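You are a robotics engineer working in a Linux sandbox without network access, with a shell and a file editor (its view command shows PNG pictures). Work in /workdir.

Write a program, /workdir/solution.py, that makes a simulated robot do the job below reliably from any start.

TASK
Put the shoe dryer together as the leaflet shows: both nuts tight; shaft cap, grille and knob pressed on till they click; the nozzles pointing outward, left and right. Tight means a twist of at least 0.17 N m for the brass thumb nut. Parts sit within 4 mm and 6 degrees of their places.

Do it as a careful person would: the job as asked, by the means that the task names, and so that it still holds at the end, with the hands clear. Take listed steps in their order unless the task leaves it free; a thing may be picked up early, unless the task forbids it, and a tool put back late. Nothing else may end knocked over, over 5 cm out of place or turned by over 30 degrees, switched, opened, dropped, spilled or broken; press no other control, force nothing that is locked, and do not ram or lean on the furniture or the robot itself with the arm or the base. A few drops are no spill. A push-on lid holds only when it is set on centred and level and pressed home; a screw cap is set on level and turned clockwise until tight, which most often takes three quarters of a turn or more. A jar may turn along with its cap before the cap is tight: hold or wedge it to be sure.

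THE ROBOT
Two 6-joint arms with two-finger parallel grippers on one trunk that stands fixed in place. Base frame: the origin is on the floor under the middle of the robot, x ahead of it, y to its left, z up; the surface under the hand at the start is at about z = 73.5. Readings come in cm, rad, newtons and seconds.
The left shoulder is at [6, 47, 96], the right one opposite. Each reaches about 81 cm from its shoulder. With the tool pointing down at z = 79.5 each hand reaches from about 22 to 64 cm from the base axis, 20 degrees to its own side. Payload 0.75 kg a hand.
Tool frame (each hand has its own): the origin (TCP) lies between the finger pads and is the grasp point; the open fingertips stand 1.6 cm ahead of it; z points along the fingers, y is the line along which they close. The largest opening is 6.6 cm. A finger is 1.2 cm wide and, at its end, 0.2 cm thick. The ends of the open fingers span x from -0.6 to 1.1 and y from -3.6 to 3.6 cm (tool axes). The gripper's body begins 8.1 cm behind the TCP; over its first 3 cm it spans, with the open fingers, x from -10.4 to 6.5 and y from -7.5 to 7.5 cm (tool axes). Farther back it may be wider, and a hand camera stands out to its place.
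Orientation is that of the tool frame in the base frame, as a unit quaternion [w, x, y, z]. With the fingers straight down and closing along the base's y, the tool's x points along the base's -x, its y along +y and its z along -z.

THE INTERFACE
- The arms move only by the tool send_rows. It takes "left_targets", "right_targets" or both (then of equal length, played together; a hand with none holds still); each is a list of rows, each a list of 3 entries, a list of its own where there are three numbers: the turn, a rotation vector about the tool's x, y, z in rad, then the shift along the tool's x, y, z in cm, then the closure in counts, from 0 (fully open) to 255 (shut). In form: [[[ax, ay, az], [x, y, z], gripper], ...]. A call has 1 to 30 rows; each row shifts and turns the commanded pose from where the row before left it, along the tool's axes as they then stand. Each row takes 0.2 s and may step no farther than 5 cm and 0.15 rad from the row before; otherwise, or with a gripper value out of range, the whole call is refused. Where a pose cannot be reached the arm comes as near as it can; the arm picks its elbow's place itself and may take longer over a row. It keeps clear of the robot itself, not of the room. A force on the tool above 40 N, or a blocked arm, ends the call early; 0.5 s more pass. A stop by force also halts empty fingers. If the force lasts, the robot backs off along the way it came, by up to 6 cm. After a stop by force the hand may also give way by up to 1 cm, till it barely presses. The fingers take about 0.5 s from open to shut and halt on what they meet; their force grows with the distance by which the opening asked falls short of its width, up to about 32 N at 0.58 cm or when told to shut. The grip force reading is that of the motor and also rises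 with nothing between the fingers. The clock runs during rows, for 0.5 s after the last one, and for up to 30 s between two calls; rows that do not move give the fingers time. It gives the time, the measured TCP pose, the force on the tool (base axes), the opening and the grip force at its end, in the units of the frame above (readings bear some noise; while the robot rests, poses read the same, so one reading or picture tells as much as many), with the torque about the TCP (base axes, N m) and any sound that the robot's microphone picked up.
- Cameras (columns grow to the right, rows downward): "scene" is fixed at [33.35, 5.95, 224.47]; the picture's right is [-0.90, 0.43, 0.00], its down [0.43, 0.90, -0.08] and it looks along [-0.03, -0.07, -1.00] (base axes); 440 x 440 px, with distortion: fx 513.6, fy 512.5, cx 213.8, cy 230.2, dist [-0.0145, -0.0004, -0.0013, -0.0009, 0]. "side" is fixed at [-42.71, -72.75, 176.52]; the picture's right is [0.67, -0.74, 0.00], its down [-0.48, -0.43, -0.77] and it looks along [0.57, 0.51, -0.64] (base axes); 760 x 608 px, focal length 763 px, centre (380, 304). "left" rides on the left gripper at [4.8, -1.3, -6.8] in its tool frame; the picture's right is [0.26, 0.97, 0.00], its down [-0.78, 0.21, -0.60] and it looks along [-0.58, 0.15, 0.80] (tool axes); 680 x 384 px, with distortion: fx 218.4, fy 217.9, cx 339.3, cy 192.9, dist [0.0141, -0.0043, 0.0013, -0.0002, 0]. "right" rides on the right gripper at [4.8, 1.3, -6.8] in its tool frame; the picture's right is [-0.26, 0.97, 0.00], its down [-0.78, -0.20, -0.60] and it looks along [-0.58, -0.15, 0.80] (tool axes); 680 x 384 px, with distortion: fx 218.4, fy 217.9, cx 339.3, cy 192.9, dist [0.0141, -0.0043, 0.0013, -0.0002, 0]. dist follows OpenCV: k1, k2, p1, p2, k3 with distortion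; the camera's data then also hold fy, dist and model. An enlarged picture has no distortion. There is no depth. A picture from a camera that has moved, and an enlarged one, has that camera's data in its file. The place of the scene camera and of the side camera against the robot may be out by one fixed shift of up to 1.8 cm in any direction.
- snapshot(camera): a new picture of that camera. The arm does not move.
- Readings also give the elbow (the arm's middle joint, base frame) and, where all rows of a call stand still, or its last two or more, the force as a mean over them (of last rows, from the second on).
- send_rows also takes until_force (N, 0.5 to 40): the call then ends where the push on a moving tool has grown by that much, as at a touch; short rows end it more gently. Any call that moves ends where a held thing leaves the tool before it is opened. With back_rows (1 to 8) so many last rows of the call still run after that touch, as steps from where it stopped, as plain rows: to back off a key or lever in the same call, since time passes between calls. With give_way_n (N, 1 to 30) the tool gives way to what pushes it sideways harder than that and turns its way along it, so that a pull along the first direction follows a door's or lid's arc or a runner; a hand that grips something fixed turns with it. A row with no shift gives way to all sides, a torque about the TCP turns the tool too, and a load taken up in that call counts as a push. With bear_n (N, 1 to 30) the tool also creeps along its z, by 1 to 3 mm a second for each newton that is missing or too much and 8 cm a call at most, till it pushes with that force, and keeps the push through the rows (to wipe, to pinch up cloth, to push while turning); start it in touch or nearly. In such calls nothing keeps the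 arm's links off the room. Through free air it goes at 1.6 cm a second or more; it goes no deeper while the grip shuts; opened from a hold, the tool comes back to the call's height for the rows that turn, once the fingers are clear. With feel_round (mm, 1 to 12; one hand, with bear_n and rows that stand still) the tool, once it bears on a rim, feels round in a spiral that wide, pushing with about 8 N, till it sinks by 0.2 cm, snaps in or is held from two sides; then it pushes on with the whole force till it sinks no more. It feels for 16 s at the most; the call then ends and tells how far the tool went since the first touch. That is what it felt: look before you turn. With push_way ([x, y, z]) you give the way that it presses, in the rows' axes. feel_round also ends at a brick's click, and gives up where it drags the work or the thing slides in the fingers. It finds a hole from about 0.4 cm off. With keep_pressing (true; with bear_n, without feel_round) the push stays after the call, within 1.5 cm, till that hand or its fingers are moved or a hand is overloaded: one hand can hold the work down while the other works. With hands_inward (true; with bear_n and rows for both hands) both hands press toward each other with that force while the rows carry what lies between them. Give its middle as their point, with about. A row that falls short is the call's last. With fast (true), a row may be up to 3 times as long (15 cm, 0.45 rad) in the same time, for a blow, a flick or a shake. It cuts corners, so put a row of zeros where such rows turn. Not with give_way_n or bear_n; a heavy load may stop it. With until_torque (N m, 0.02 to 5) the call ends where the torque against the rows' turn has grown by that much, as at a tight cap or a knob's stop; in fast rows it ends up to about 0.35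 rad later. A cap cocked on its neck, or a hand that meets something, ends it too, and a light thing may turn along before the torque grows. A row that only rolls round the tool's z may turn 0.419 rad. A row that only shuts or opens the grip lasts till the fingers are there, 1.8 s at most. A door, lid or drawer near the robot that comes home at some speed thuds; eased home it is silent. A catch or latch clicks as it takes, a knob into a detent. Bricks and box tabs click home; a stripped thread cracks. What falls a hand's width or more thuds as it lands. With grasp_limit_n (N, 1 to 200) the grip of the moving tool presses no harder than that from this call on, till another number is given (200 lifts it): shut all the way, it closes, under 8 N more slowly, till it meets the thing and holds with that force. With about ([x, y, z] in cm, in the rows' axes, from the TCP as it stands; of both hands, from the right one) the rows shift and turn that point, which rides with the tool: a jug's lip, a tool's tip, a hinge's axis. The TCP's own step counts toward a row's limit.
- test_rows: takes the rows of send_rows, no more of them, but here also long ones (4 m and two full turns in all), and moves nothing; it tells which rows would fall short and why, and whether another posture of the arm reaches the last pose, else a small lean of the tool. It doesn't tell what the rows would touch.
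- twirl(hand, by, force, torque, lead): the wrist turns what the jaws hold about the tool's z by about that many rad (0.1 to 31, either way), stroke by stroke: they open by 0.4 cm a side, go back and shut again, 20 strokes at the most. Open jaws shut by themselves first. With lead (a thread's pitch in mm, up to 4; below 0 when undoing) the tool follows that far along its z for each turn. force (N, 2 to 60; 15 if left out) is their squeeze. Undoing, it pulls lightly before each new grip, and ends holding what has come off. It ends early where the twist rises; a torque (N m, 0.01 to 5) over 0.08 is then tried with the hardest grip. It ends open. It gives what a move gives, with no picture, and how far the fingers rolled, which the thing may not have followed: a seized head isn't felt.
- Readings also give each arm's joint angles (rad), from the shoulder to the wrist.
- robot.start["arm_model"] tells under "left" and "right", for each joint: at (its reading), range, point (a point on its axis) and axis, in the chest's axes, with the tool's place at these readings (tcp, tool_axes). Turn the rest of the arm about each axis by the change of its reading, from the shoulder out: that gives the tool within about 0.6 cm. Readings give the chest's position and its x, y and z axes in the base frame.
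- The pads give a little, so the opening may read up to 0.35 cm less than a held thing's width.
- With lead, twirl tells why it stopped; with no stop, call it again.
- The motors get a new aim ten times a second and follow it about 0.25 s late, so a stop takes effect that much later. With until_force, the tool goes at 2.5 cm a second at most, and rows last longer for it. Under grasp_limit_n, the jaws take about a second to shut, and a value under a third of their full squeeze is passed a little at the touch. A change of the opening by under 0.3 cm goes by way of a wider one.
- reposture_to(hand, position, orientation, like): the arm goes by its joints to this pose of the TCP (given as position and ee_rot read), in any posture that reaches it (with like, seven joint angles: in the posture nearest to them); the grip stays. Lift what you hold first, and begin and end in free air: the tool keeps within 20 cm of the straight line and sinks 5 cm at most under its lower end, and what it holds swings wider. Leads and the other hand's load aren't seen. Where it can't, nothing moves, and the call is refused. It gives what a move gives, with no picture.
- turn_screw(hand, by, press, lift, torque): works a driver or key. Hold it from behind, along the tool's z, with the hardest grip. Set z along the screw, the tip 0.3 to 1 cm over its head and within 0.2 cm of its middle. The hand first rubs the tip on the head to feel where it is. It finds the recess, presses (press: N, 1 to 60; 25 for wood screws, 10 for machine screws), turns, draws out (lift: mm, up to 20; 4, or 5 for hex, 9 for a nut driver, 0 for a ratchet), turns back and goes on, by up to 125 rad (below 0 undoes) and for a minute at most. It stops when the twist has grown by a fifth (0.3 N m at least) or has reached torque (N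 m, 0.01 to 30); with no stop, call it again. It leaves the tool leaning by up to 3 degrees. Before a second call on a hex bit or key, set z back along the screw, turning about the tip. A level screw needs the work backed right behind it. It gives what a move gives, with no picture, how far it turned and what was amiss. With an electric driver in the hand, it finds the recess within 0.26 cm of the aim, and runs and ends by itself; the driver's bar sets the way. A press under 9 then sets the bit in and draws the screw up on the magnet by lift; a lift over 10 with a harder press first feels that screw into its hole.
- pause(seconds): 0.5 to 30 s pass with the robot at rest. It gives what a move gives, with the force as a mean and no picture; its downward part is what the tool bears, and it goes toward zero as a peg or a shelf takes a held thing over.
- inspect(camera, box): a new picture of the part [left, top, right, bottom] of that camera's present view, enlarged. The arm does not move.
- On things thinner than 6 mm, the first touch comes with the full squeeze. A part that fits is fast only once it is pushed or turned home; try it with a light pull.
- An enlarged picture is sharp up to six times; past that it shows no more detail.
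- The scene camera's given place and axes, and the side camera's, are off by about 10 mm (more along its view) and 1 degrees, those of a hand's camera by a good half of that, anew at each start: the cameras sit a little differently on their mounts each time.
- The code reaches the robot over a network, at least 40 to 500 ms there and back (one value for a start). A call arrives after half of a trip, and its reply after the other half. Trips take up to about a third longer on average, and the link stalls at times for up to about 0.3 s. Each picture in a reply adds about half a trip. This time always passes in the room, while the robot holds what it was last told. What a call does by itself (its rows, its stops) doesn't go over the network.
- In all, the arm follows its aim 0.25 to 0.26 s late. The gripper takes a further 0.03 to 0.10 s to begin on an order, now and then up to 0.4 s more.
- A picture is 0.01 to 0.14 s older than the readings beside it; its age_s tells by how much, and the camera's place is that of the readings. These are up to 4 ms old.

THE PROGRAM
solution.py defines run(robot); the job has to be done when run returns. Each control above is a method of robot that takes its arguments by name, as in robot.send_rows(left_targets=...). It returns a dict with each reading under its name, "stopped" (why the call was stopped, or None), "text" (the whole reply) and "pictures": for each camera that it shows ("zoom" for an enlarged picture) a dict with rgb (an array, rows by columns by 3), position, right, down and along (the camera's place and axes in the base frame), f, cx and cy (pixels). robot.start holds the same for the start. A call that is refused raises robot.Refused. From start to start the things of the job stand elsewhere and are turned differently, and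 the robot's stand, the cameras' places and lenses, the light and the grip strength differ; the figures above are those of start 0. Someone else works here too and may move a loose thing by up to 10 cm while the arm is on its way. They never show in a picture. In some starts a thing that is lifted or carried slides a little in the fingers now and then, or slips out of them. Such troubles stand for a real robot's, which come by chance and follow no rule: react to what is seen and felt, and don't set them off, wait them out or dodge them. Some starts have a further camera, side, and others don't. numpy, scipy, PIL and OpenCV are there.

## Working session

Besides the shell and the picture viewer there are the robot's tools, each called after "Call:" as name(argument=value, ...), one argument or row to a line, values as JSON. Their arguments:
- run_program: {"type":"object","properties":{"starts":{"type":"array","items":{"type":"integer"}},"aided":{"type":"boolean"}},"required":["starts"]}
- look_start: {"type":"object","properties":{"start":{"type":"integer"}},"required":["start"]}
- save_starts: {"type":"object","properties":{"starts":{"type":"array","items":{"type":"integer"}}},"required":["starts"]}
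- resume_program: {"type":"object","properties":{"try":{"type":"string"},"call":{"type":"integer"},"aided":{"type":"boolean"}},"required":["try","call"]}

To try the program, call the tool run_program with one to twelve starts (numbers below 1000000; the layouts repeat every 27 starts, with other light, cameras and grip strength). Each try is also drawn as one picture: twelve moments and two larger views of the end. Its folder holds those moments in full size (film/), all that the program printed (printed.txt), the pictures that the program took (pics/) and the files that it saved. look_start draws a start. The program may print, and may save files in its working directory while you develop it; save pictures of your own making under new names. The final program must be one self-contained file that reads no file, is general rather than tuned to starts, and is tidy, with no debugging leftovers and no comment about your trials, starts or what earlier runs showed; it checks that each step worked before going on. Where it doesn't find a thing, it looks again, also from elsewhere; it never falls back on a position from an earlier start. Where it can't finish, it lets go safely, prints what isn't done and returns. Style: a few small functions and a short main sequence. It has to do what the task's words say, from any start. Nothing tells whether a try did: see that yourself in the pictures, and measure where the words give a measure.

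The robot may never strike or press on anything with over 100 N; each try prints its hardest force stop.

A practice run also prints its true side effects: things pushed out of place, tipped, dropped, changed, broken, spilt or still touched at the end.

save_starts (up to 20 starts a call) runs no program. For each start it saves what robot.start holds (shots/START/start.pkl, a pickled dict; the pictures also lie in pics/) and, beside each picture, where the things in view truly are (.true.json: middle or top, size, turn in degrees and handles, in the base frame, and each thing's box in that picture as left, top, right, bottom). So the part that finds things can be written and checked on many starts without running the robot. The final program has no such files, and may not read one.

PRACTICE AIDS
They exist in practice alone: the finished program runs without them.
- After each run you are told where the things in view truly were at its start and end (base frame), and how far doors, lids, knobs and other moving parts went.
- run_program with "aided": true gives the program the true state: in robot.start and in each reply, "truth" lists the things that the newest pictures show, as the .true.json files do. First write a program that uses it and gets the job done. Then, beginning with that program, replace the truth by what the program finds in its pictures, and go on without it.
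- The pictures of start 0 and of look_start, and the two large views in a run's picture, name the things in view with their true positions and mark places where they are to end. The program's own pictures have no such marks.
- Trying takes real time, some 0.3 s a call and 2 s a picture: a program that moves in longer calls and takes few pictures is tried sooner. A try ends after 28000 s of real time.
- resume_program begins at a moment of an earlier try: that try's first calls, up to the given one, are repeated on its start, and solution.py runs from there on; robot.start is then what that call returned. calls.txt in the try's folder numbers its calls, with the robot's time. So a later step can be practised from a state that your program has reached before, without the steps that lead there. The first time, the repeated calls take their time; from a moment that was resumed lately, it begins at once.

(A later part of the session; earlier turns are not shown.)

```bash
cd /workdir && cat src/f_find.py src/g_plan.py
```

```text
# ---------------------------------------------------------------- finding things

TINTS = {  # hue, saturation and brightness, measured against the table's wood
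    "orange": ((-74, -48), (0.65, 9), (-9, 9)),
    "yellow": ((-100, -73), (0.52, 9), (-9, 9)),
    "red": ((-46, -15), (0.42, 9), (-9, 9)),
    "green": ((-195, -150), (0.1, 9), (-9, 9)),
    "blue": ((-250, -210), (0.15, 9), (-9, 9)),
    "white": ((-270, 90), (0, 0.24), (0.15, 9)),
    "glare": ((-270, 90), (0, 0.6), (0.45, 9)),
    "grey": ((-270, 90), (0, 0.2), (-9, 0.2)),
    "black": ((-270, 90), (0, 0.45), (-9, -0.75)),
    "beech": ((-75, -50), (0.375, 0.62), (-0.15, 9)),
}

Kind = collections.namedtuple("Kind", "count tints yaws foot least")
KINDS = {
    "housing": Kind(1, "grey black", range(0, 180, 6), FEET, 0.22),
    "lid": Kind(1, "white", range(0, 180, 6), 0, 0.17),
    "long tube": Kind(2, "grey black", [0], 0, 0.33),
    "nozzle": Kind(4, "orange", range(0, 360, 24), 0, 0.2),
    "short tube": Kind(2, "grey black", [0], 0, 0.38),
    "filter": Kind(2, "blue white", range(0, 180, 15), 0.6, 0.42),
    "pot": Kind(2, "green white", [0], 0, 0.27),
    "fan": Kind(1, "yellow", [0], 0, 0.35),
    "grille": Kind(1, "grey black", [0], 0, 0.38),
    "nut": Kind(2, "yellow white glare", [0], 0, 0.4),
    "knob": Kind(1, "white", [0], 0, 0.3),
    "cap": Kind(1, "red", [0], 0, 0.42),
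    "rack": Kind(1, "beech", range(0, 180, 6), 0, 0.17),
}
FALLEN = {  # which of its own directions points down when a thing does not stand
    "nozzle": [(0.05, 0.977, 0.207), (0.05, -0.977, 0.207), (-0.4, 0, 0.92)],
    "long tube": [(1, 0, 0)], "short tube": [(1, 0, 0)], "pot": [(1, 0, 0)],
}
BENCH = (17.5, 81), (-72, 66)


def table_grid(spacing, x=BENCH[0], y=BENCH[1], z=TABLE):
    return np.stack(np.meshgrid(np.arange(*x, spacing), np.arange(*y, spacing), [z], indexing="ij"), -1)[:, :, 0]


class Survey(View):
    """A wide view that is searched by colour and shape."""

    def __init__(self, picture, camera, blockers=()):
        super().__init__(picture, camera, blockers)
        self.open = np.ones(self.rgb.shape[:2], np.uint8)
        self.backdrop = np.zeros(self.open.shape, bool)
        self.claim(self.blockers)
        light = np.log(cv2.GaussianBlur(self.rgb.astype(np.float32), (0, 0), 0.8) + 8)
        grid = table_grid(1.5, (26, 66)).reshape(-1, 3)
        seen = self.sample(light, self.pixels(grid[self.free(grid)])[None])[0]
        warmth = seen[:, 0] - seen[:, 2]
        red, green, blue = cv2.split(light - np.median(seen[warmth >= np.quantile(warmth, 0.35)], 0).astype(np.float32))
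        a, b = red - green + 0.17, blue - (red + green) / 2 - 0.3
        self.strange = np.hypot(a - 0.17, b + 0.3)
        colour = cv2.merge([(np.degrees(np.arctan2(b, a)) + 270) % 360 - 270, np.hypot(a, b), (red + green + blue) / 3])
        self.masks = {name: cv2.inRange(colour, *zip(*ranges)) // 255 for name, ranges in TINTS.items()}
        self.edge, self.level, self.ghosts = BENCH[0][0], 0.0, []

    def claim(self, hulls):
        """Keep later searches off these solids."""
        for hull in hulls:
            if self.local(hull.corners)[:, 2].min() > 0.5:
                cv2.fillConvexPoly(self.open, cv2.convexHull(self.pixels(hull.corners).round().astype(np.int32)), 0)

    def paint(self, tints):
        mask = functools.reduce(cv2.max, [self.masks[name] for name in tints.split()])
        return (mask * self.open * ~self.backdrop).astype(np.float32)

    def from_above(self, image, grid):
        return self.sample(image, self.pixels(grid)) * self.inside(grid)

    def table_edge(self):
        """How near to the robot the table's wood comes."""
        grid = table_grid(0.5, (15, 40), (-50, 50))
        strange = np.quantile(self.sample(self.strange, self.pixels(grid)), 0.3, axis=1)
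        return grid[np.argmax(strange < 0.06), 0, 0]

    def claim_backdrop(self):
        """Keep later searches off the wall, the leaflet and other broad things."""
        scale = self.f / (self.eye[2] - TABLE)
        other = cv2.morphologyEx((self.strange > 0.15).astype(np.uint8), cv2.MORPH_OPEN, np.ones((3, 3)))
        other = cv2.morphologyEx(other, cv2.MORPH_CLOSE, np.ones((round(scale),) * 2)) * self.open
        core = cv2.distanceTransform(other, cv2.DIST_L2, 3) > 4.5 * scale
        self.backdrop = (cv2.distanceTransform((~core).astype(np.uint8), cv2.DIST_L2, 3) < 7 * scale) & (other > 0)

    def blobs(self, paint, radius, z, near, count):
        """Places at the height z where patches of paint of about this radius lie."""
        grid = table_grid(0.4, z=z)
        top = self.from_above(paint, grid) * (grid[..., 0] > self.edge - 1)
        size = radius / 0.4
        blob = cv2.GaussianBlur(top, (0, 0), 0.45 * size) - 0.9 * cv2.GaussianBlur(top, (0, 0), 1.1 * size)
        blob *= np.interp(abs(grid[..., 1]), (46, 54), (1, 0.6 if radius < 1.3 else 0.9))
        if near is not None:
            blob *= norm(grid[..., :2] - near[0][:2], axis=2) < near[1]
        least = max(0.03, 0.2 * blob.max())
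        while count and blob.max() > least:
            row, column = np.unravel_index(blob.argmax(), blob.shape)
            cv2.circle(blob, (int(column), int(row)), int(5 + 0.6 * size), 0, -1)
            count -= 1
            yield grid[row, column]

    def search(self, kind, downs, near):
        """Likely fits of this kind of thing, resting in these ways; near is a place and a distance."""
        shape, paint, guesses = SHAPES[kind], self.paint(KINDS[kind].tints), []
        girth = np.ptp(shape.corners, axis=0).prod() ** (1 / 3) / 2 * (1.5 if shape.radius > 10 else 1)
        spare = 2 if shape.radius > 10 else 7 if shape.radius > 3 else 14
        for down in downs:
            rest = resting(kind, pose(axes=between(np.array(down), -UP)), self.level or None)
            middle = carry(rest, shape.middle)
            for place in self.blobs(paint, girth, middle[2], near, 3 * KINDS[kind].count + spare):
                found = []
                for yaw in KINDS[kind].yaws if down[2] == -1 else range(0, 360, 24):
                    T = flat(*place, yaw * DEG) @ pose(-middle) @ rest
                    found += [(score, self.grounded(kind, S, T)) for score, S
                              in self.best_shifts(shape, T, 1.5 + 0.45 * shape.radius, 2, paint)]
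                guesses += distinct(found, 3)
        guesses = distinct(guesses, 5 * KINDS[kind].count + spare - 2)
        slips = (0, -7.1, 7.1) if kind == "rack" else [0]
        fits = [refine(shape, [self], T, T, self.unsure(kind, T)) for _, S in guesses for x in slips for T in [S @ flat(x, 0, 0)]]
        return [self.facing(kind, fit) for fit in fits] if kind in ("housing", "lid") else fits

    def unsure(self, kind, T):
        if self.level:
            return doubt((3, 3, 1), (10, 10, 30))
        if kind == "nozzle":
            return doubt((3, 3, 0.3), (3, 3, 30) if T[2, 2] > 0.99 else (8, 8, 30))
        return doubt((3, 3, 0.02), (0.05, 0.05, 10))

    def facing(self, kind, fit):
        """Of a fit and its half turn, the one on which the timer's side is right."""
        ways = [fit.T, fit.T @ flat(0, 0, 0, math.pi)]
        T = max(ways, key=lambda T: refine(MARKS[kind], [self], T, T, doubt(0.05, 0.1), (3, 2)).score)
        return refine(SHAPES[kind], [self], T, T, self.unsure(kind, T), (3, 2))

    def grounded(self, kind, seen, rest):
        """The attitude rest, moved level to where the pose seen lies in the picture."""
        middle = carry(rest, SHAPES[kind].middle)
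        return shifted(rest, self.on_level(self.pixels(carry(seen, SHAPES[kind].middle)), middle[2]) - middle)

    def merit(self, kind, fit, paint):
        share = self.sample(paint, self.pixels(carry(fit.T, SHAPES[kind].body))[None]).mean()
        if kind == "rack":
            share = 0.5 + 0.2 * share
        elif kind in ("nut", "knob"):
            hole = refine(MARKS["nut"], [self], fit.T, fit.T, doubt(0.08, 0.1), (3, 2)).score
            share = min(share, 0.35 + 0.6 * (hole if kind == "nut" else 1 - hole))
        belied = sum(ghost.kind == kind and norm(ghost.T[:3, 3] - fit.T[:3, 3]) < 1.5 for ghost in self.ghosts)
        return fit.score * min(1, share / 0.7) * 0.75 ** belied

    def take(self, kind, count, near=None):
        """Up to count poses of this kind of thing, standing or else fallen; they are claimed."""
        if kind == "nozzle":
            return self.choose(kind, count, self.search(kind, [-UP] + FALLEN[kind], near))
        found = self.choose(kind, count, self.search(kind, [-UP], near))
        if len(found) < count and kind in FALLEN:
            found += self.choose(kind, count - len(found), self.search(kind, FALLEN[kind], near))
        return found

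    def choose(self, kind, count, fits):
        found = []
        while fits and len(found) < count:
            paint = self.paint(KINDS[kind].tints)
            merits = [self.merit(kind, fit, paint) * (1 - 0.002 * abs(fit.T[1, 3])) for fit in fits]
            if max(merits) < KINDS[kind].least:
                break
            found.append(fits[np.argmax(merits)].T)
            print("  found", kind, round(max(merits), 2), found[-1][:3, 3], round(found[-1][2, 2], 2))  #dbg
            hulls = [hull.moved(found[-1]) for hull in SHAPES[kind].hulls]
            self.claim(hulls)
            self.blockers += hulls
        return found

    def clutter(self, grid):
        """Over a grid on the table: guessed heights of what is not known, and where the wood is bare."""
        cell = grid[1, 0, 0] - grid[0, 0, 0]
        seen = cv2.erode(self.from_above(self.open, grid), np.ones((round(1.4 / cell),) * 2))
        seen &= grid[..., 0] > self.edge + 1
        other = (self.from_above(self.strange, grid) > 0.13) * seen
        other = cv2.morphologyEx(other, cv2.MORPH_OPEN, np.ones((round(0.8 / cell),) * 2))
        depth = cell * cv2.distanceTransform(cv2.morphologyEx(other, cv2.MORPH_CLOSE, np.ones((7, 7))), cv2.DIST_L2, 3)
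        broad = self.from_above(self.backdrop.astype(np.uint8), grid) * seen
        heights = np.where(broad, 4 * cv2.dilate(depth, np.ones((round(4 / cell),) * 2)), 4 * depth).clip(0, 32)
        return (TABLE - 0.1 + heights).astype(np.float32), self.inside(grid) & (grid[..., 0] > self.edge + 1)


def distinct(guesses, count):
    """The best of these scored poses, without near repeats."""
    kept = []
    for score, T in sorted(guesses, key=lambda guess: -guess[0]):
        if len(kept) < count and all(norm(T[:3, 3] - S[:3, 3]) > 0.6 or norm(T[:3, :3] - S[:3, :3]) > 0.3 for _, S in kept):
            kept.append((score, T))
    return kept


def resting(kind, T, foot=None):
    """T, raised or lowered till the thing stands on the table."""
    foot = -0.2 if kind == "nozzle" and T[2, 2] < 0.5 else KINDS[kind].foot if foot is None else foot
    return shifted(T, UP * (TABLE + foot - carry(T, SHAPES[kind].corners)[:, 2].min()))


# ---------------------------------------------------------------- planning grips

Grip = collections.namedtuple("Grip", "width heights depth floor aside", defaults=[0.38])
GRIPS = {  # what is pinched: its width, the heights to pinch at, how far out on the pads, the tips' lowest height
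    "fan": Grip(5.4, [1.0], 0.9, 0.2),
    "cap": Grip(1.4, [0.75], 1.15, 0.25),
    "filter": Grip(0.8, [4.1], 0.8, 3.0),
    "pot": Grip(4.0, [2.9], 0.6, 1.5),
    "lid": Grip(5.1, [0.2], 1.45, 0.0),
    "nut": Grip(2.38, [1.1], 0.85, 0.25, 0.3),
    "grille": Grip(5.6, [0.75], 1.25, 0.38),
    "knob": Grip(2.4, [0.8], 1.1, 0.25),
    "long tube": Grip(3.4, [10.3, 8.0, 5.0, 11.6], 0.6, 1.0),
    "short tube": Grip(3.4, [4.6, 2.6, 5.6], 0.6, 0.8),
    "nozzle": Grip(3.44, [1.6, 2.5], 0.7, 0.25),
}
SPOUT = (1.9, 0, 5.6)
WALL = Grip(0.4, [5.0], 0.6, 3.0)
ROUND = ("fan", "cap", "pot", "nut", "grille", "knob", "long tube", "short tube")
TIPPY = {"filter": 15, "nozzle": 3}
SNAPPING = ("cap", "grille", "knob")
DOWNWARD = about_y(math.pi)


class Thing:
    """A thing on the bench; slot is where it has been fitted, fast whether it clicked or is tight."""

    def __init__(self, kind, T):
        self.kind, self.shape, self.T, self.slot, self.fast = kind, SHAPES[kind], T, None, False

    def hulls(self, T=None):
        return [hull.moved(self.T if T is None else T) for hull in self.shape.hulls]

    def middle(self):
        return carry(self.T, self.shape.middle)


class Terrain:
    """A height map of the bench, widened by growing margins, and tool poses that led to trouble."""

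    CELL, LOW, SIZE = 0.2, np.array([-4, -95]), np.array([520, 950])
    MARGINS = (0, 0.2, 0.4, 0.8, 1.2, 1.8, 2.6, 3.6)

    def __init__(self, ground, hulls, failed=()):
        top, self.failed = ground.copy(), failed
        for hull in hulls:
            (i0, j0), (i1, j1) = self.cells(hull.corners.min(0)), self.cells(hull.corners.max(0)) + 1
            xy = self.LOW + self.CELL * (np.stack(np.mgrid[i0:i1, j0:j1], -1) + 0.5)
            planes = hull.planes[hull.planes[:, 2] > 0.05]
            roof = (-(xy @ planes[:, :2].T + planes[:, 3] - 0.1 * norm(planes[:, :2], axis=1)) / planes[:, 2]).min(-1)
            covered = np.zeros(roof.shape, np.uint8)
            cv2.fillConvexPoly(covered, cv2.convexHull((self.cells(hull.corners) - (i0, j0))[:, ::-1].astype(np.int32)), 1)
            np.maximum(top[i0:i1, j0:j1], np.minimum(roof, hull.corners[:, 2].max()) * covered, out=top[i0:i1, j0:j1])
        self.levels = [top]
        for k in range(1, round(self.MARGINS[-1] / self.CELL) + 1):
            top = cv2.dilate(top, cv2.getStructuringElement(cv2.MORPH_CROSS if k % 2 else cv2.MORPH_RECT, (3, 3)))
            if round(k * self.CELL, 1) in self.MARGINS:
                self.levels.append(top)

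    @classmethod
    def cells(cls, points):
        return np.clip(((points[..., :2] - cls.LOW) / cls.CELL).astype(int), 0, cls.SIZE - 1)

    def clearance(self, points):
        """The level room round each set of points; below zero where one lies in something."""
        index, z = self.cells(points) @ (self.SIZE[1], 1), points[..., 2]
        room = np.full(points.shape[:-2], -1.0)
        for margin, level in zip(self.MARGINS, self.levels):
            room[(z > level.take(index)).all(-1)] = margin
        return room


def carry_all(poses, points):
    return points @ np.swapaxes(poses[..., :3, :3], -1, -2) + poses[..., None, :3, 3]


def opening(kind, slack=None):
    return min(OPEN, GRIPS[kind].width + (slack or (0.7 if kind == "filter" else 1.1)))


def pinch(grip, place, yaw, lean):
    """The tool's pose whose pads meet at place, leaning about the line along which they close."""
    T = pose(place, about_z(yaw) @ about_y(lean) @ DOWNWARD) @ pose((-grip.aside, 0, -grip.depth))
    return shifted(T, UP * max(0, grip.floor - carry(T, hand_points(grip.width)[:12])[:, 2].min()))


@functools.cache
def grips_of(kind):
    """Tool poses in the thing's frame: one row for each way to hold it, one column for each
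    turn of the thing that makes no difference."""
    grip, shape = GRIPS[kind], SHAPES[kind]
    leans = np.array([0, 7, 15, 22, 30, 37, 44, 50, 57, 65, 75, 90]) * DEG
    places, yaws, turns = [(0, 0, z) for z in grip.heights], [0], range(0, 360, 12)
    if kind == "nozzle":
        yaws, turns = np.arange(0, 360, 15) * DEG, [0]
    elif kind == "filter":
        turns = [0, 180]
    elif kind == "lid":
        places, yaws, turns = [(0, k * 4.93, grip.heights[0]) for k in (-1, 1)], [0, math.pi], [0]
    stances = list(itertools.product(places, yaws)) + [(SPOUT, yaw) for yaw in (0, math.pi) if kind == "nozzle"]
    grips = [pinch(grip, place, yaw, lean) for place, yaw in stances for lean in np.r_[leans, -leans[1:]]]
    skin = np.r_[hand_points(opening(kind, 1.8))[:48], hand_points(grip.width + 0.3)[48:]]
    if kind != "lid":
        grips = [G for G in grips if min(hull.gap(carry(G, skin)).min() for hull in shape.hulls) > 0.15]
    return np.array([[flat(0, 0, 0, a * DEG) @ G for a in turns] for G in grips])


def rests_of(kind, upright):
    """Attitudes in which a thing can be set down."""
    turns = [flat(0, 0, 0, a * DEG) for a in (range(0, 360, 45) if kind in ("nozzle", "filter", "lid") else [0])]
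    downs = FALLEN[kind][:2] if kind == "nozzle" and not upright else []
    return turns + [T @ pose(axes=between(np.array(down), -UP)) for T in turns for down in downs]


def backed(T, distance):
    return T @ pose((0, 0, -distance))


def crowding(tools, terrain, width):
    """A cost for the hand's nearness to things; infinite where it is blocked, or its way out is."""
    skin = hand_points(width)
    points = carry_all(tools, np.r_[skin, skin[skin[:, 2] < -14][::2] - (0, 0, 6)])
    points[..., 24:, 2] -= 0.4
    room = terrain.clearance(points)
    return np.where(room < 0.2, np.inf, 1.5 / (room + 0.1).clip(0.1))


def efforts(chain, tools, terrain, width):
    """What it costs to go to these tool poses; infinite where they are out of reach or blocked."""
    cost = chain.strain(tools) + 2.5 * (1 + tools[..., 2, 2]).clip(0) ** 0.5
    some = np.isfinite(cost)
    near = tools[some]
    cost[some] += 0.4 * (chain.strain(near + pose(3 * UP) - np.eye(4)).clip(0, 9) + chain.strain(backed(near, 5)).clip(0, 9))
    if terrain is not None:
        cost[some] += np.where(terrain.clearance(chain.forearm(near)) < 2.6, np.inf, crowding(near, terrain, width))
        for T in terrain.failed:
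            unlike = ((near - T) ** 2)[:, :3, :3].sum((1, 2))
            cost[some] += 3 * np.exp(-unlike / 0.3) * (norm((near - T)[:, :3, 3], axis=1) < 7)
    return cost


def best_turns(chain, kind, T, terrain, extra=0):
    """For each grip of a thing at T: its least cost and the tool's pose for that."""
    grips = grips_of(kind)
    tools = T @ grips
    cost = efforts(chain, tools, terrain, opening(kind)) + extra + 3 * (kind == "nozzle") * (grips[..., 2, 3] > 4.5)
    return cost.min(1), tools[np.arange(len(tools)), cost.argmin(1)]
```

```bash
cd /workdir && cat src/h_bench.py src/i_cell.py
```

```text
# ---------------------------------------------------------------- planning moves

Slot = collections.namedtuple("Slot", "kind place rim")
SLOTS = {  # each part's place on the housing, and the height at which it first meets its seat
    "fan": [Slot("fan", flat(0, 0, 1.8), 4.75)],
    "cap": [Slot("cap", flat(0, 0, 4.0), 4.75)],
    "filter": [Slot("filter", flat(x, y, 0.4, math.pi / 2), 3.4) for x, y in GUIDES],
    "pot": [Slot("pot", flat(x, y, 0.55), 1.5) for x, y in RINGS],
    "lid": [Slot("lid", flat(0, 0, RIM), 7.85)],
    "nut": [Slot("nut", flat(x, y, DECK), 7.85) for x, y in STUDS],
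    "grille": [Slot("grille", flat(0, 0, DECK - 0.28), DECK)],
    "knob": [Slot("knob", flat(*TIMER, DECK), 7.3)],
    "tube": [Slot("long tube" if y > 0 else "short tube", flat(x, y, DECK), 8.6) for x, y in SPIGOTS],
    "nozzle": [Slot("nozzle", flat(x, y, z - 2.3, math.pi * (x < 0)), z)
               for x, y in SPIGOTS for z in [DECK + (14.2 if y > 0 else 8.2)]],
}
ALL_SLOTS = [slot for slots in SLOTS.values() for slot in slots]
Move = collections.namedtuple("Move", "cost thing side pick goal slot")
NO_MOVE = Move(np.inf, None, None, None, None, None)


def cheapest(moves):
    return min(moves, key=lambda move: move.cost, default=NO_MOVE)


def box_gaps(T, points):
    """How far the points lie outside the footprint of a housing at T."""
    local = abs((points - T[..., None, :2, 3]) @ T[..., :2, :2]) - (13.5, 7.5)
    return norm(np.maximum(local, 0), axis=-1) + np.minimum(local.max(-1), 0)


class Bench:
    """What stands where, and how it can be moved."""

    def __init__(self, chains):
        self.chains, self.things, self.reserved, self.failed, self.ghosts = chains, [], [], [], []
        self.ground, self.table = np.full(Terrain.SIZE, TABLE - 0.1, np.float32), np.zeros(Terrain.SIZE, bool)
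        self.grid = table_grid(Terrain.CELL, *[(a + 0.1, a + Terrain.CELL * n) for a, n in zip(Terrain.LOW, Terrain.SIZE)])

    def all(self, kind):
        return [thing for thing in self.things if thing.kind == kind]

    def loose(self, kind=None):
        return [t for t in self.things if t.kind in GRIPS and t.slot is None and kind in (None, t.kind)]

    def missing(self, kind):
        return KINDS[kind].count - len(self.all(kind))

    @property
    def housing(self):
        return self.all("housing")[0]

    def fitted(self, slot):
        return next((thing for thing in self.things if thing.slot is slot), None)

    def on_housing(self, thing):
        return box_gaps(self.housing.T, thing.middle()[None, :2])[0] < 0.5

    def furnish(self):
        """Add the filters' stand, and lift what stands on the rack."""
        filters = self.all("filter")
        if len(filters) == 2 and not self.all("stand") and norm(filters[0].middle() - filters[1].middle()) < 6:
            x, y, _ = (filters[0].middle() + filters[1].middle()) / 2
            self.things.append(Thing("stand", flat(x, y, TABLE, yaw_of(filters[0].T))))
        for rack, thing in itertools.product(self.all("rack"), self.loose()):
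            if (abs(carry(inv(rack.T), thing.T[:3, 3])) < (12.9, 2.7, 2)).all() and thing.T[2, 2] > 0.98:
                thing.T[2, 3] = TABLE + 0.8

    def terrain(self, *without):
        hulls = [hull for thing in self.things if thing not in without for hull in thing.hulls()]
        return Terrain(self.ground, PLATFORM.hulls + hulls, self.failed)

    def options(self, kind, T, terrain, extra=0):
        return {side: best_turns(chain, kind, T, terrain, extra) for side, chain in self.chains.items()}

    def seatings(self, kind, goal, terrain, extra=0):
        """Per arm, the cost of seating a part with each grip."""
        leans = np.arccos(-grips_of(kind)[:, 0, 2, 2].clip(-1, 1))
        return {side: cost + leans for side, (cost, _) in self.options(kind, goal, terrain, extra).items()}

    def strokes(self, T, terrain):
        """The best way to spin a nut at T: its cost, the arm, the tool's first pose and the free angle."""
        spins, ways = np.linspace(-2.7, 2.7, 19), [(np.inf, None, None, 0)]
        for (side, chain), lean in itertools.product(self.chains.items(), (0, 3, 6)):
            x, y, _ = T[:3, 3] - chain.shoulder
            axis = pose(T[:3, 3] + 1.1 * UP, about_z(math.atan2(y, x)) @ about_y(-lean * DEG) @ DOWNWARD)
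            tools = np.array([axis @ flat(0, 0, -0.95, spin) for spin in spins])
            cost = efforts(chain, tools, terrain, 3.8)
            for free, run in itertools.groupby(range(len(spins)), lambda k: cost[k] < np.inf):
                run = list(run)
                if free and len(run) > 4:
                    ways.append((cost[run].mean() + lean / 2 + 20 / len(run), side, tools[run[0]], np.ptp(spins[run])))
        return min(ways, key=lambda way: way[0])

    def joined(self, thing, picks, puts, goal, slot=None):
        moves = []
        for side, (cost, tools) in picks.items():
            best = np.argmin(cost + puts[side])
            moves.append(Move(cost[best] + puts[side][best], thing, side, tools[best], goal, slot))
        return cheapest(moves)

    def direct(self, thing, slot, terrain):
        goal = self.housing.T @ slot.place
        return self.joined(thing, self.options(thing.kind, thing.T, terrain),
                           self.seatings(thing.kind, goal, terrain), goal, slot)

    def relay(self, thing, slot, terrain):
        """The best move to a free seat, in any turn, from which the thing can go on to the slot."""
        kind, moves = thing.kind, []
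        picks, seats = self.options(kind, thing.T, terrain), self.seatings(kind, self.housing.T @ slot.place, terrain)
        for other, yaw in itertools.product(ALL_SLOTS, range(0, 360, 45) if kind == "nozzle" else [0]):
            stop = other._replace(place=other.place @ flat(0, 0, 0, yaw * DEG))
            if other.kind == kind and not self.fitted(other) and norm(self.housing.T @ stop.place - thing.T) > 0.6:
                puts = self.seatings(kind, self.housing.T @ stop.place, terrain)
                move = self.joined(thing, picks, puts, self.housing.T @ stop.place, stop)
                moves.append(move._replace(cost=move.cost + min((puts[side] + seats[side]).min() for side in SIDES)))
        return cheapest(moves)

    def free_spots(self, thing, terrain, shun):
        """Roomy places on the table within easy reach, with what speaks against each."""
        bare = (terrain.levels[0] < TABLE) & self.table
        for T in self.reserved:
            bare &= box_gaps(T, self.grid[..., :2]) > 1.5
        room = Terrain.CELL * cv2.distanceTransform(bare.astype(np.uint8), cv2.DIST_L2, 3)[::8, ::8]
        places = self.grid[::8, ::8]
        room = room - norm(thing.shape.corners[:, :2], axis=1).max()
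        far = np.min([norm(places - chain.shoulder, axis=2) for chain in self.chains.values()], 0)
        cost = 6 / room.clip(0.1, 6) + 0.15 * np.maximum(far - 60, 0) + 0.3 * np.maximum(27 - places[..., 0], 0)
        cost[(room < 1.0) | (abs(places[..., 1]) > 54) | (far > 72)] = np.inf
        for place in shun:
            cost += 0.5 * np.maximum(16 - norm(places[..., :2] - place[:2], axis=2), 0)
        while np.isfinite(cost.min()):
            best = np.unravel_index(cost.argmin(), cost.shape)
            yield cost[best], places[best]
            cost[norm(places - places[best], axis=2) < 6] = np.inf

    def detour(self, thing, goals, terrain, shun=()):
        """The best move to a spot on the table from which the thing can go on to one of the goals."""
        kind, moves = thing.kind, []
        picks = self.options(kind, thing.T, terrain)
        if not any(np.isfinite(cost).any() for cost, _ in picks.values()):
            return NO_MOVE
        seats = [self.seatings(kind, goal, terrain) for goal in goals]
        for against, place in itertools.islice(self.free_spots(thing, terrain, shun), 24 if kind != "nozzle" else 9):
            for rest in rests_of(kind, thing.T[2, 2] > 0.9):
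                T = resting(kind, shifted(rest, place), 0)
                puts = {side: cost for side, (cost, _) in self.options(kind, T, terrain).items()}
                move = self.joined(thing, picks, puts, T)
                onward = min((puts[side] + seat[side]).min() for side in SIDES for seat in seats)
                moves.append(move._replace(cost=move.cost + against + min(onward, 30 - 5 * T[2, 2]) + TIPPY.get(kind, 0)))
        return cheapest(moves)

    def parking(self, thing, chain, held):
        """Where a held thing can be set down."""
        terrain = self.terrain(thing)
        spots = [(against, resting(thing.kind, shifted(rest, place), 0))
                 for against, place in itertools.islice(self.free_spots(thing, terrain, ()), 16)
                 for rest in rests_of(thing.kind, False)]
        turns = np.array([flat(0, 0, 0, a * DEG) for a in (range(0, 360, 12) if thing.kind in ROUND else [0])])
        return min(spots, key=lambda s: s[0] + efforts(chain, s[1] @ turns @ inv(held), terrain, opening(thing.kind)).min())[1]

    def goals(self, kind):
        base = self.reserved[-1] if self.reserved else self.housing.T
        return [base @ slot.place for slot in ALL_SLOTS if slot.kind == kind]

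    def blocker(self, thing, goal, spared):
        """A loose thing that is in the way of picking this one up, or of seating it."""
        def possible(without):
            terrain = self.terrain(thing, *without)
            picks = self.options(thing.kind, thing.T, terrain)
            seats = [np.zeros(1)] if goal is None else self.seatings(thing.kind, goal, terrain).values()
            return min(cost.min() for cost, _ in picks.values()) + min(cost.min() for cost in seats) < 22

        ends = [thing.middle()] + ([] if goal is None else [goal[:3, 3]])
        others = sorted((t for t in self.loose() if t not in spared and t.kind not in ("lid", "filter")),
                        key=lambda t: min(norm(t.middle() - end) for end in ends))[:8]
        if possible([]) or not possible(others):
            return None
        return next((t for t in others if possible([t])), None) or next(
            t for k, t in enumerate(others) if possible(others[:k + 1]))

    def aside(self, thing, shun, spared=()):
        """The next move toward getting a thing out of the way."""
        move = self.detour(thing, self.goals(thing.kind), self.terrain(thing), shun)
        other = None if move.cost < np.inf or len(spared) > 3 else self.blocker(thing, None, [thing, *spared])
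        return self.aside(other, [thing.middle(), *shun], [thing, *spared]) if other else move

    def next_move(self, slot, brushed=()):
        """The next move toward filling a slot; if need be, one that brushes other loose parts."""
        goal, things = self.housing.T @ slot.place, self.loose(slot.kind)
        terrains = {thing: self.terrain(thing, *brushed) for thing in things}
        move = cheapest(self.direct(thing, slot, terrains[thing]) for thing in things)
        if move.cost < 16:
            return move
        staged = cheapest(self.relay(thing, slot, terrains[thing]) for thing in things)
        if slot.kind not in TIPPY or staged.cost > 30:
            staged = cheapest([staged] + [self.detour(thing, [goal], terrains[thing]) for thing in things])
        if min(move.cost, staged.cost - 3) < 30:
            return move if move.cost < staged.cost + 3 else staged
        for thing in things:
            other = None if brushed else self.blocker(thing, goal, [thing])
            aside = self.aside(other, [thing.middle(), goal[:3, 3]], [thing]) if other else NO_MOVE
            if aside.cost < np.inf:
                return aside
        near = [t for t in self.loose() if min(norm(t.middle() - thing.middle()) for thing in things) < 9]
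        best = cheapest([move, staged])
        return best if best.cost < np.inf or brushed else self.next_move(slot, near)

    def in_order(self, slots):
        """Those far from the arm that brings the parts first, and of these the low ones."""
        y = sum(thing.T[1, 3] for thing in self.loose(slots[0].kind))
        shoulder = self.chains["left" if y > 0 else "right"].shoulder
        return sorted(slots, key=lambda s: (-norm((self.housing.T @ s.place)[:2, 3] - shoulder[:2]) // 8, s.rim))

    def toil(self, T, picks, cramps):
        """About what the job costs with the housing at T, given the costs of each pick and of each slot's tightness."""
        total = sum(min(self.strokes(T @ slot.place, None)[0], 60) for slot in SLOTS["nut"])
        for slot, cramp in zip(ALL_SLOTS, cramps):
            seats = self.seatings(slot.kind, T @ slot.place, None, cramp)
            direct = [(picks[thing][side][0] + seats[side]).min() for thing in self.loose(slot.kind) for side in SIDES]
            staged = min(seats[side].min() for side in SIDES) + (30 if slot.kind == "lid" else 12)
            total += 0.5 * min(*direct, staged, 100)
        return total

    def tugs(self, T, terrain):
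        """The best way to slide the housing to T by the wall that leads."""
        way = (self.housing.T[:3, :3].T @ (T[:3, 3] - self.housing.T[:3, 3]))[:2]
        walls, moves = np.array([13.3, 7.3]), []
        front = np.argmax(abs(way) / walls)
        along = np.eye(2)[1 - front]
        for aside in (0, -1.3, 1.3, -2.6, 2.6):
            place = np.clip(way * walls[front] / abs(way[front]) + aside * along, 2 * along - walls, walls - 2 * along)
            grips = np.array([pinch(WALL, (*place, WALL.heights[0]), (turns + (1 - front) / 2) * math.pi, lean * DEG)
                              for turns in (0, 1) for lean in range(-50, 51, 10)])
            for side, chain in self.chains.items():
                cost = efforts(chain, self.housing.T @ grips, terrain, 2.2) + efforts(chain, T @ grips, None, 2.2)
                tool = self.housing.T @ grips[cost.argmin()]
                moves.append(Move(cost.min() + 2 * abs(aside), self.housing, side, tool, T, None))
        return cheapest(moves)

    def swept(self, T):
        return [shifted(self.housing.T, k * (T - self.housing.T)[:3, 3]) for k in np.linspace(0, 1, 9)]

    def in_path(self, T, points):
        gaps = box_gaps(np.array(self.swept(T)), points[:, :2]).min(1)
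        return gaps[1:].min() < min(gaps[0] - 0.1, 1.5)

    def best_site(self):
        """Where the housing should stand so that the arms can do every step."""
        start, fixed = self.housing.T, self.terrain(*self.loose(), *self.all("stand"))
        clear = self.terrain(self.housing, *self.loose(), *self.all("stand"))
        picks = {thing: self.options(thing.kind, thing.T, clear) for thing in self.loose()}
        box = Terrain(np.zeros_like(self.ground), self.housing.hulls())
        cramps = [crowding(start @ slot.place @ grips_of(slot.kind), box, opening(slot.kind)) for slot in ALL_SLOTS]
        clutter = self.grid[::3, ::3][((self.ground > TABLE + 1) | ~self.table)[::3, ::3]]
        clutter = clutter[norm(clutter - start[:3, 3], axis=1) < 45]
        outlines = {t: carry(t.T, np.r_[t.shape.corners, t.shape.edges[::2, :3]]) for t in self.things if t is not self.housing}
        sites = []
        for dx, dy in itertools.product(np.arange(-24, 4, 2), np.arange(-18, 24, 2)):
            T = shifted(start, (dx, dy, 0))
            way = [t for t, points in outlines.items() if self.in_path(T, points)]
            if math.hypot(dx, dy) > 3 and all(t.kind in ROUND + ("nozzle",) for t in way) and not self.in_path(T, clutter):
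                cost = 1 + 0.05 * math.hypot(dx, dy) + 2.5 * len(way) + 0.3 * self.tugs(T, fixed).cost
                sites += [(cost + self.toil(T, picks, cramps), T)] if cost < np.inf else []
        sites = sorted(sites, key=lambda site: site[0])[:14] + [(self.toil(start, picks, cramps), start)]
        return min(sites, key=lambda site: site[0] + self.shut_in(site[1]))[1]

    def shut_in(self, T):
        """A penalty for loose things that the closed housing at T would keep from being picked up."""
        hulls = [h for t in self.all("rack") for h in t.hulls()] + [h.moved(T) for h in SHAPES["closed housing"].hulls]
        terrain = Terrain(self.ground, PLATFORM.hulls + hulls)
        near = [t for t in self.loose() if t.kind != "filter" and box_gaps(T, t.middle()[None, :2])[0] < 16
                and not self.in_path(T, carry(t.T, t.shape.corners))]
        costs = [min(cost.min() for cost, _ in self.options(t.kind, t.T, terrain).values()) for t in near]
        return sum(np.clip(cost - 5, 0, 40) for cost in costs)


# ---------------------------------------------------------------- looking round and getting about

def mosaic(robot, name):
    """A fixed camera's view at three times its size, put together from enlarged parts."""
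    height, width = robot.start["pictures"][name]["rgb"].shape[:2]
    w, h = width // 3 + 2, height // 3 + 2
    tiles = [robot.inspect(camera=name, box=[u, v, u + w, v + h])["pictures"]["zoom"]
             for u in (0, (width - w) // 2, width - w) for v in (0, (height - h) // 2, height - h)]
    whole = dict(tiles[0], rgb=np.zeros((3 * height, 3 * width, 3), np.uint8), f=3 * robot.start["pictures"][name]["f"])
    whole["cx"], whole["cy"] = (tiles[0][c] * whole["f"] / tiles[0]["f"] for c in ("cx", "cy"))
    for tile in tiles:
        k = whole["f"] / tile["f"]
        place = np.array([[k, 0, whole["cx"] - k * tile["cx"]], [0, k, whole["cy"] - k * tile["cy"]]])
        cv2.warpAffine(tile["rgb"], place, (3 * width, 3 * height), whole["rgb"], cv2.INTER_LINEAR, cv2.BORDER_TRANSPARENT)
    return whole


def gazes(target, distances):
    """Tool poses that point at a place from above."""
    return np.array([pose(target, about_z(way * DEG) @ about_y(lean * DEG) @ about_z(spin * DEG) @ DOWNWARD) @ pose((0, 0, -far))
                     for far in distances for lean in (0, 15, 30, 45) for way in range(0, 360 if lean else 1, 30)
                     for spin in range(0, 360, 30)])


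class Cell:
    """The robot at its bench."""

    def __init__(self, robot):
        self.robot, self.calibration = robot, Calibration(robot.start)
        self.arms = {side: Arm(robot, side, self.calibration) for side in SIDES}
        self.bench, self.busy, self.edge = Bench(self.calibration.chains), None, None

    def rest_pose(self, arm):
        return pose((24, math.copysign(66, arm.chain.shoulder[1]), 106), DOWNWARD)

    def use(self, side):
        """Hand out one arm, with the other out of its way; with no side, both are."""
        if self.busy not in (None, side):
            self.travel(self.arms[self.busy], self.rest_pose(self.arms[self.busy]))
        self.busy = side
        return self.arms.get(side)

    def rising(self, arm, T, height):
        """Joint angles from T upward, drawn in where the arm's reach ends."""
        path = []
        for rise in np.arange(2, height + 1, 2):
            P = shifted(T, rise * UP)
            wrist = arm.chain.wrist(P)
            most = math.sqrt(max(58.5, norm(arm.chain.wrist(T))) ** 2 - wrist[2] ** 2)
            path.append(arm.joints_for(shifted(P, np.r_[wrist[:2] * min(0, most / norm(wrist[:2]) - 1), 0])))
        return path

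    def travel(self, arm, T):
        """Go to T up, across and down, by the roomiest way."""
        terrain = self.bench.terrain(arm.load)
        points = hand_points(round(arm.width, 1))
        if arm.load:
            points = np.r_[points, carry(arm.held, np.r_[arm.load.shape.corners, arm.load.shape.edges[::6, :3]])]

        def risk(path, spare):
            if not path:
                return 0
            tools = np.array([arm.tool(q) for q in path])
            room = terrain.clearance(carry_all(tools, points) - spare * UP)
            room[terrain.clearance(arm.chain.forearm(tools)) < 2.6] = -1
            return np.where(room < 0, 50, 1 / (room + 0.2) - 0.26).sum() + 0.03 * len(path)

        ups, downs = ([[q] + self.rising(arm, P, h) for h in (0, 4, 8, 12, 18, 24)]
                      for q, P in ((arm.q, arm.tool()), (arm.joints_for(T), T)))
        ups, downs = ([(risk(path[1:], 0), path) for path in paths] for paths in (ups, downs))
        ways = []
        for (up_risk, up), (down_risk, down) in itertools.product(ups, downs):
            across = steps_between(up[-1], down[-1], STRIDE)
            ways.append((up_risk + down_risk + risk(up[-1:] + across, 2.5), up[1:] + across + down[-2::-1]))
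        cost, path = min(ways, key=lambda way: way[0])
        print("  travel", arm.side, T[:3, 3], "risk", round(cost, 1), len(path))  #dbg
        stopped = arm.follow(path)
        if stopped:
            raise Trouble(f"the {arm.side} arm was stopped: {stopped}")

    def screened(self, view, *without):
        """The view, knowing what else stands in it."""
        view.blockers += [hull for thing in self.bench.things if thing not in without for hull in thing.hulls()]
        return view

    def shift_housing(self, T):
        """Take T as the housing's pose; what is fitted goes with it."""
        change = T @ inv(self.bench.housing.T)
        for thing in self.bench.things:
            if thing.slot or thing.kind == "housing":
                thing.T = change @ thing.T

    def landmark(self, view):
        """The shape that the housing shows by now, and the view to see it in."""
        lid = [thing for thing in self.bench.all("lid") if thing.slot]
        return SHAPES["closed housing" if lid else "housing"], self.screened(view, self.bench.housing, *lid)

    def fit_housing(self, view, reaches):
        """The housing's pose in a view, looked for ever farther from where it was."""
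        (shape, view), T, fits = self.landmark(view), self.bench.housing.T, []
        for reach in reaches:
            unsure = doubt(0.3 + reach / 3, 0.5 + reach / 2) if view.eye[2] < 150 else doubt((3, 3, 0.05), (0.1, 0.1, 6))
            fits += [locate(shape, [view], T @ flat(0, 0, 0, yaw * DEG), unsure, reach)
                     for yaw in ([0, -6, 6, -12, 12] if reach > 3 else [0])]
            most = max(fit.count for fit in fits)
            fit = max(fits, key=lambda fit: fit.score * (fit.count > 0.6 * most))
            if fit.score > 0.45:
                break
        print("  housing", round(fit.score, 2), fit.count, offset(fit.T, T)[:3], offset(fit.T, T)[3:] / DEG)  #dbg
        show(view, (shape, fit.T))  #dbg
        return fit

    def sight_housing(self, arm, reaches=(1, 4)):
        """Improve the calibration and the housing's place from the hand camera's view."""
        view = arm.look()
        fit = self.fit_housing(view, reaches)
        if fit.count < 100 or fit.score < 0.2:
            if fit.count > 200 and reaches[0] < 3:
                raise Trouble("the housing is not where it was")
        elif fit.score > 0.32:
            self.calibration.see_housing(arm.side, arm.q, view, fit)
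            self.shift_housing(self.calibration.housing())
            arm.note(arm.reply)
            return True
        return False

    def study_housing(self, side, views, reach):
        """Look at the housing in postures that differ widely."""
        arm, tools = self.use(side), gazes(carry(self.bench.housing.T, (0, 0, 4)), (20, 25))
        cost = efforts(arm.chain, tools + pose(-6 * UP) - np.eye(4), self.bench.terrain(), OPEN) + arm.chain.strain(tools)
        spins = arm.chain.joints(tools)[:, 5]
        cost += 0.5 * abs(spins - arm.q[5])
        for _ in range(views + 3):
            best = cost.argmin()
            self.travel(arm, tools[best])
            cost += 3 * np.exp(-((spins - spins[best]) / 0.9) ** 2)
            if self.sight_housing(arm, [reach]):
                views, reach = views - 1, min(reach, 3)
                if not views:
                    return
        raise Trouble(f"the {side} hand's camera does not find the housing")

    def overview(self):
        """The scene camera's view, with the arms out of it."""
        self.use(None)
        blockers = PLATFORM.hulls + [hull for arm in self.arms.values() for hull in arm.hulls()]
        view = Survey(mosaic(self.robot, "scene"), self.calibration.camera("scene"), blockers)
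        view.edge = self.edge = self.edge or view.table_edge()
        view.ghosts = self.bench.ghosts
        view.dump = dict(rgb=view.rgb, f=view.f, cx=view.centre[0], cy=view.centre[1])  #dbg
        return view

    def calibrate(self):
        """Find the housing, and tune the cameras and both arms on it."""
        for arm in self.arms.values():
            arm.swing(shifted(arm.tool(), 6 * UP))
            arm.swing(self.rest_pose(arm))
            arm.find_fingers()
        view = self.overview()
        T = next(iter(view.take("housing", 1)), None)
        if T is None:
            T = self.search("housing").T
        self.calibration.doubt_housing(0, 0, T)
        view.blockers = []
        self.calibration.see_housing("scene", None, view, refine(SHAPES["housing"], [view], T, T, doubt(1, 1)))
        self.bench.things = [Thing("housing", T)]
        for side in reversed(SIDES):
            self.study_housing(side, 2, 9)

    def take_stock(self):
        """See whether the housing has moved, and find all loose things on the table anew."""
        bench, view = self.bench, self.overview()
        bench.things = [thing for thing in bench.things if thing not in bench.loose() or bench.on_housing(thing)]
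        fit = self.fit_housing(view, (2, 12))
        change = offset(fit.T, bench.housing.T)
        if fit.score > 0.2 and (norm(change[:2]) > 0.8 or abs(change[5]) > 2 * DEG):
            self.calibration.doubt_housing(1.0, 2 * DEG, fit.T)
            self.shift_housing(self.calibration.housing())
        view.claim([hull for thing in bench.things if thing.kind not in ("rack", "stand") for hull in thing.hulls()])
        for kind in list(KINDS)[1:]:
            if bench.missing(kind):
                bench.things += [Thing(kind, T) for T in view.take(kind, bench.missing(kind))]
            if kind == "lid":
                view.claim_backdrop()
        bench.furnish()
        audit(self, view)  #dbg
        view.claim([hull for thing in bench.things for hull in thing.hulls()])
        bench.ground, bench.table = view.clutter(bench.grid)

    def peer(self, place, distances):
        """Bring a hand's camera over a place; tell the arm."""
        tools, terrain = gazes(place, distances) @ pose((distances[0] / 5, 0, 0)), self.bench.terrain()
        costs = {side: efforts(arm.chain, tools + pose(-3 * UP) - np.eye(4), terrain, OPEN) + arm.chain.strain(tools)
                 + 0.5 * (side != self.busy) for side, arm in self.arms.items()}
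        side = min(costs, key=lambda side: costs[side].min())
        if costs[side].min() == np.inf:
            raise Trouble("no hand can get a view of the place")
        arm = self.use(side)
        arm.closure = 0
        self.travel(arm, tools[costs[side].argmin()])
        return arm

    def scan(self, arm, kind, near, level=0.0):
        """Look for one more thing of this kind in the hand camera's view, at a level over the table."""
        view = self.screened(arm.look(kind=Survey), *[t for t in self.bench.things if level and t.kind in ("housing", "lid")])
        view.claim(view.blockers)
        view.edge, view.level, view.ghosts = self.edge, level, self.bench.ghosts
        found = [Thing(kind, T) for T in view.take(kind, 1, near)]
        show(view, *[(t.shape, t.T) for t in found])  #dbg
        self.bench.things += found
        return found

    def search(self, kind):
        """Go over the whole table with the hands' cameras for a thing that the fixed one does not show."""
        for x, y in [(32, 0), (34, 24), (34, 46), (56, 36), (56, 10), (56, -16), (56, -42), (34, -50), (34, -26)]:
            place = np.array([x, y, TABLE])
            for thing in self.scan(self.peer(place, (18, 24, 30)), kind, (place, 24)):
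                return thing
        raise Trouble(f"no {kind} is to be seen")
```

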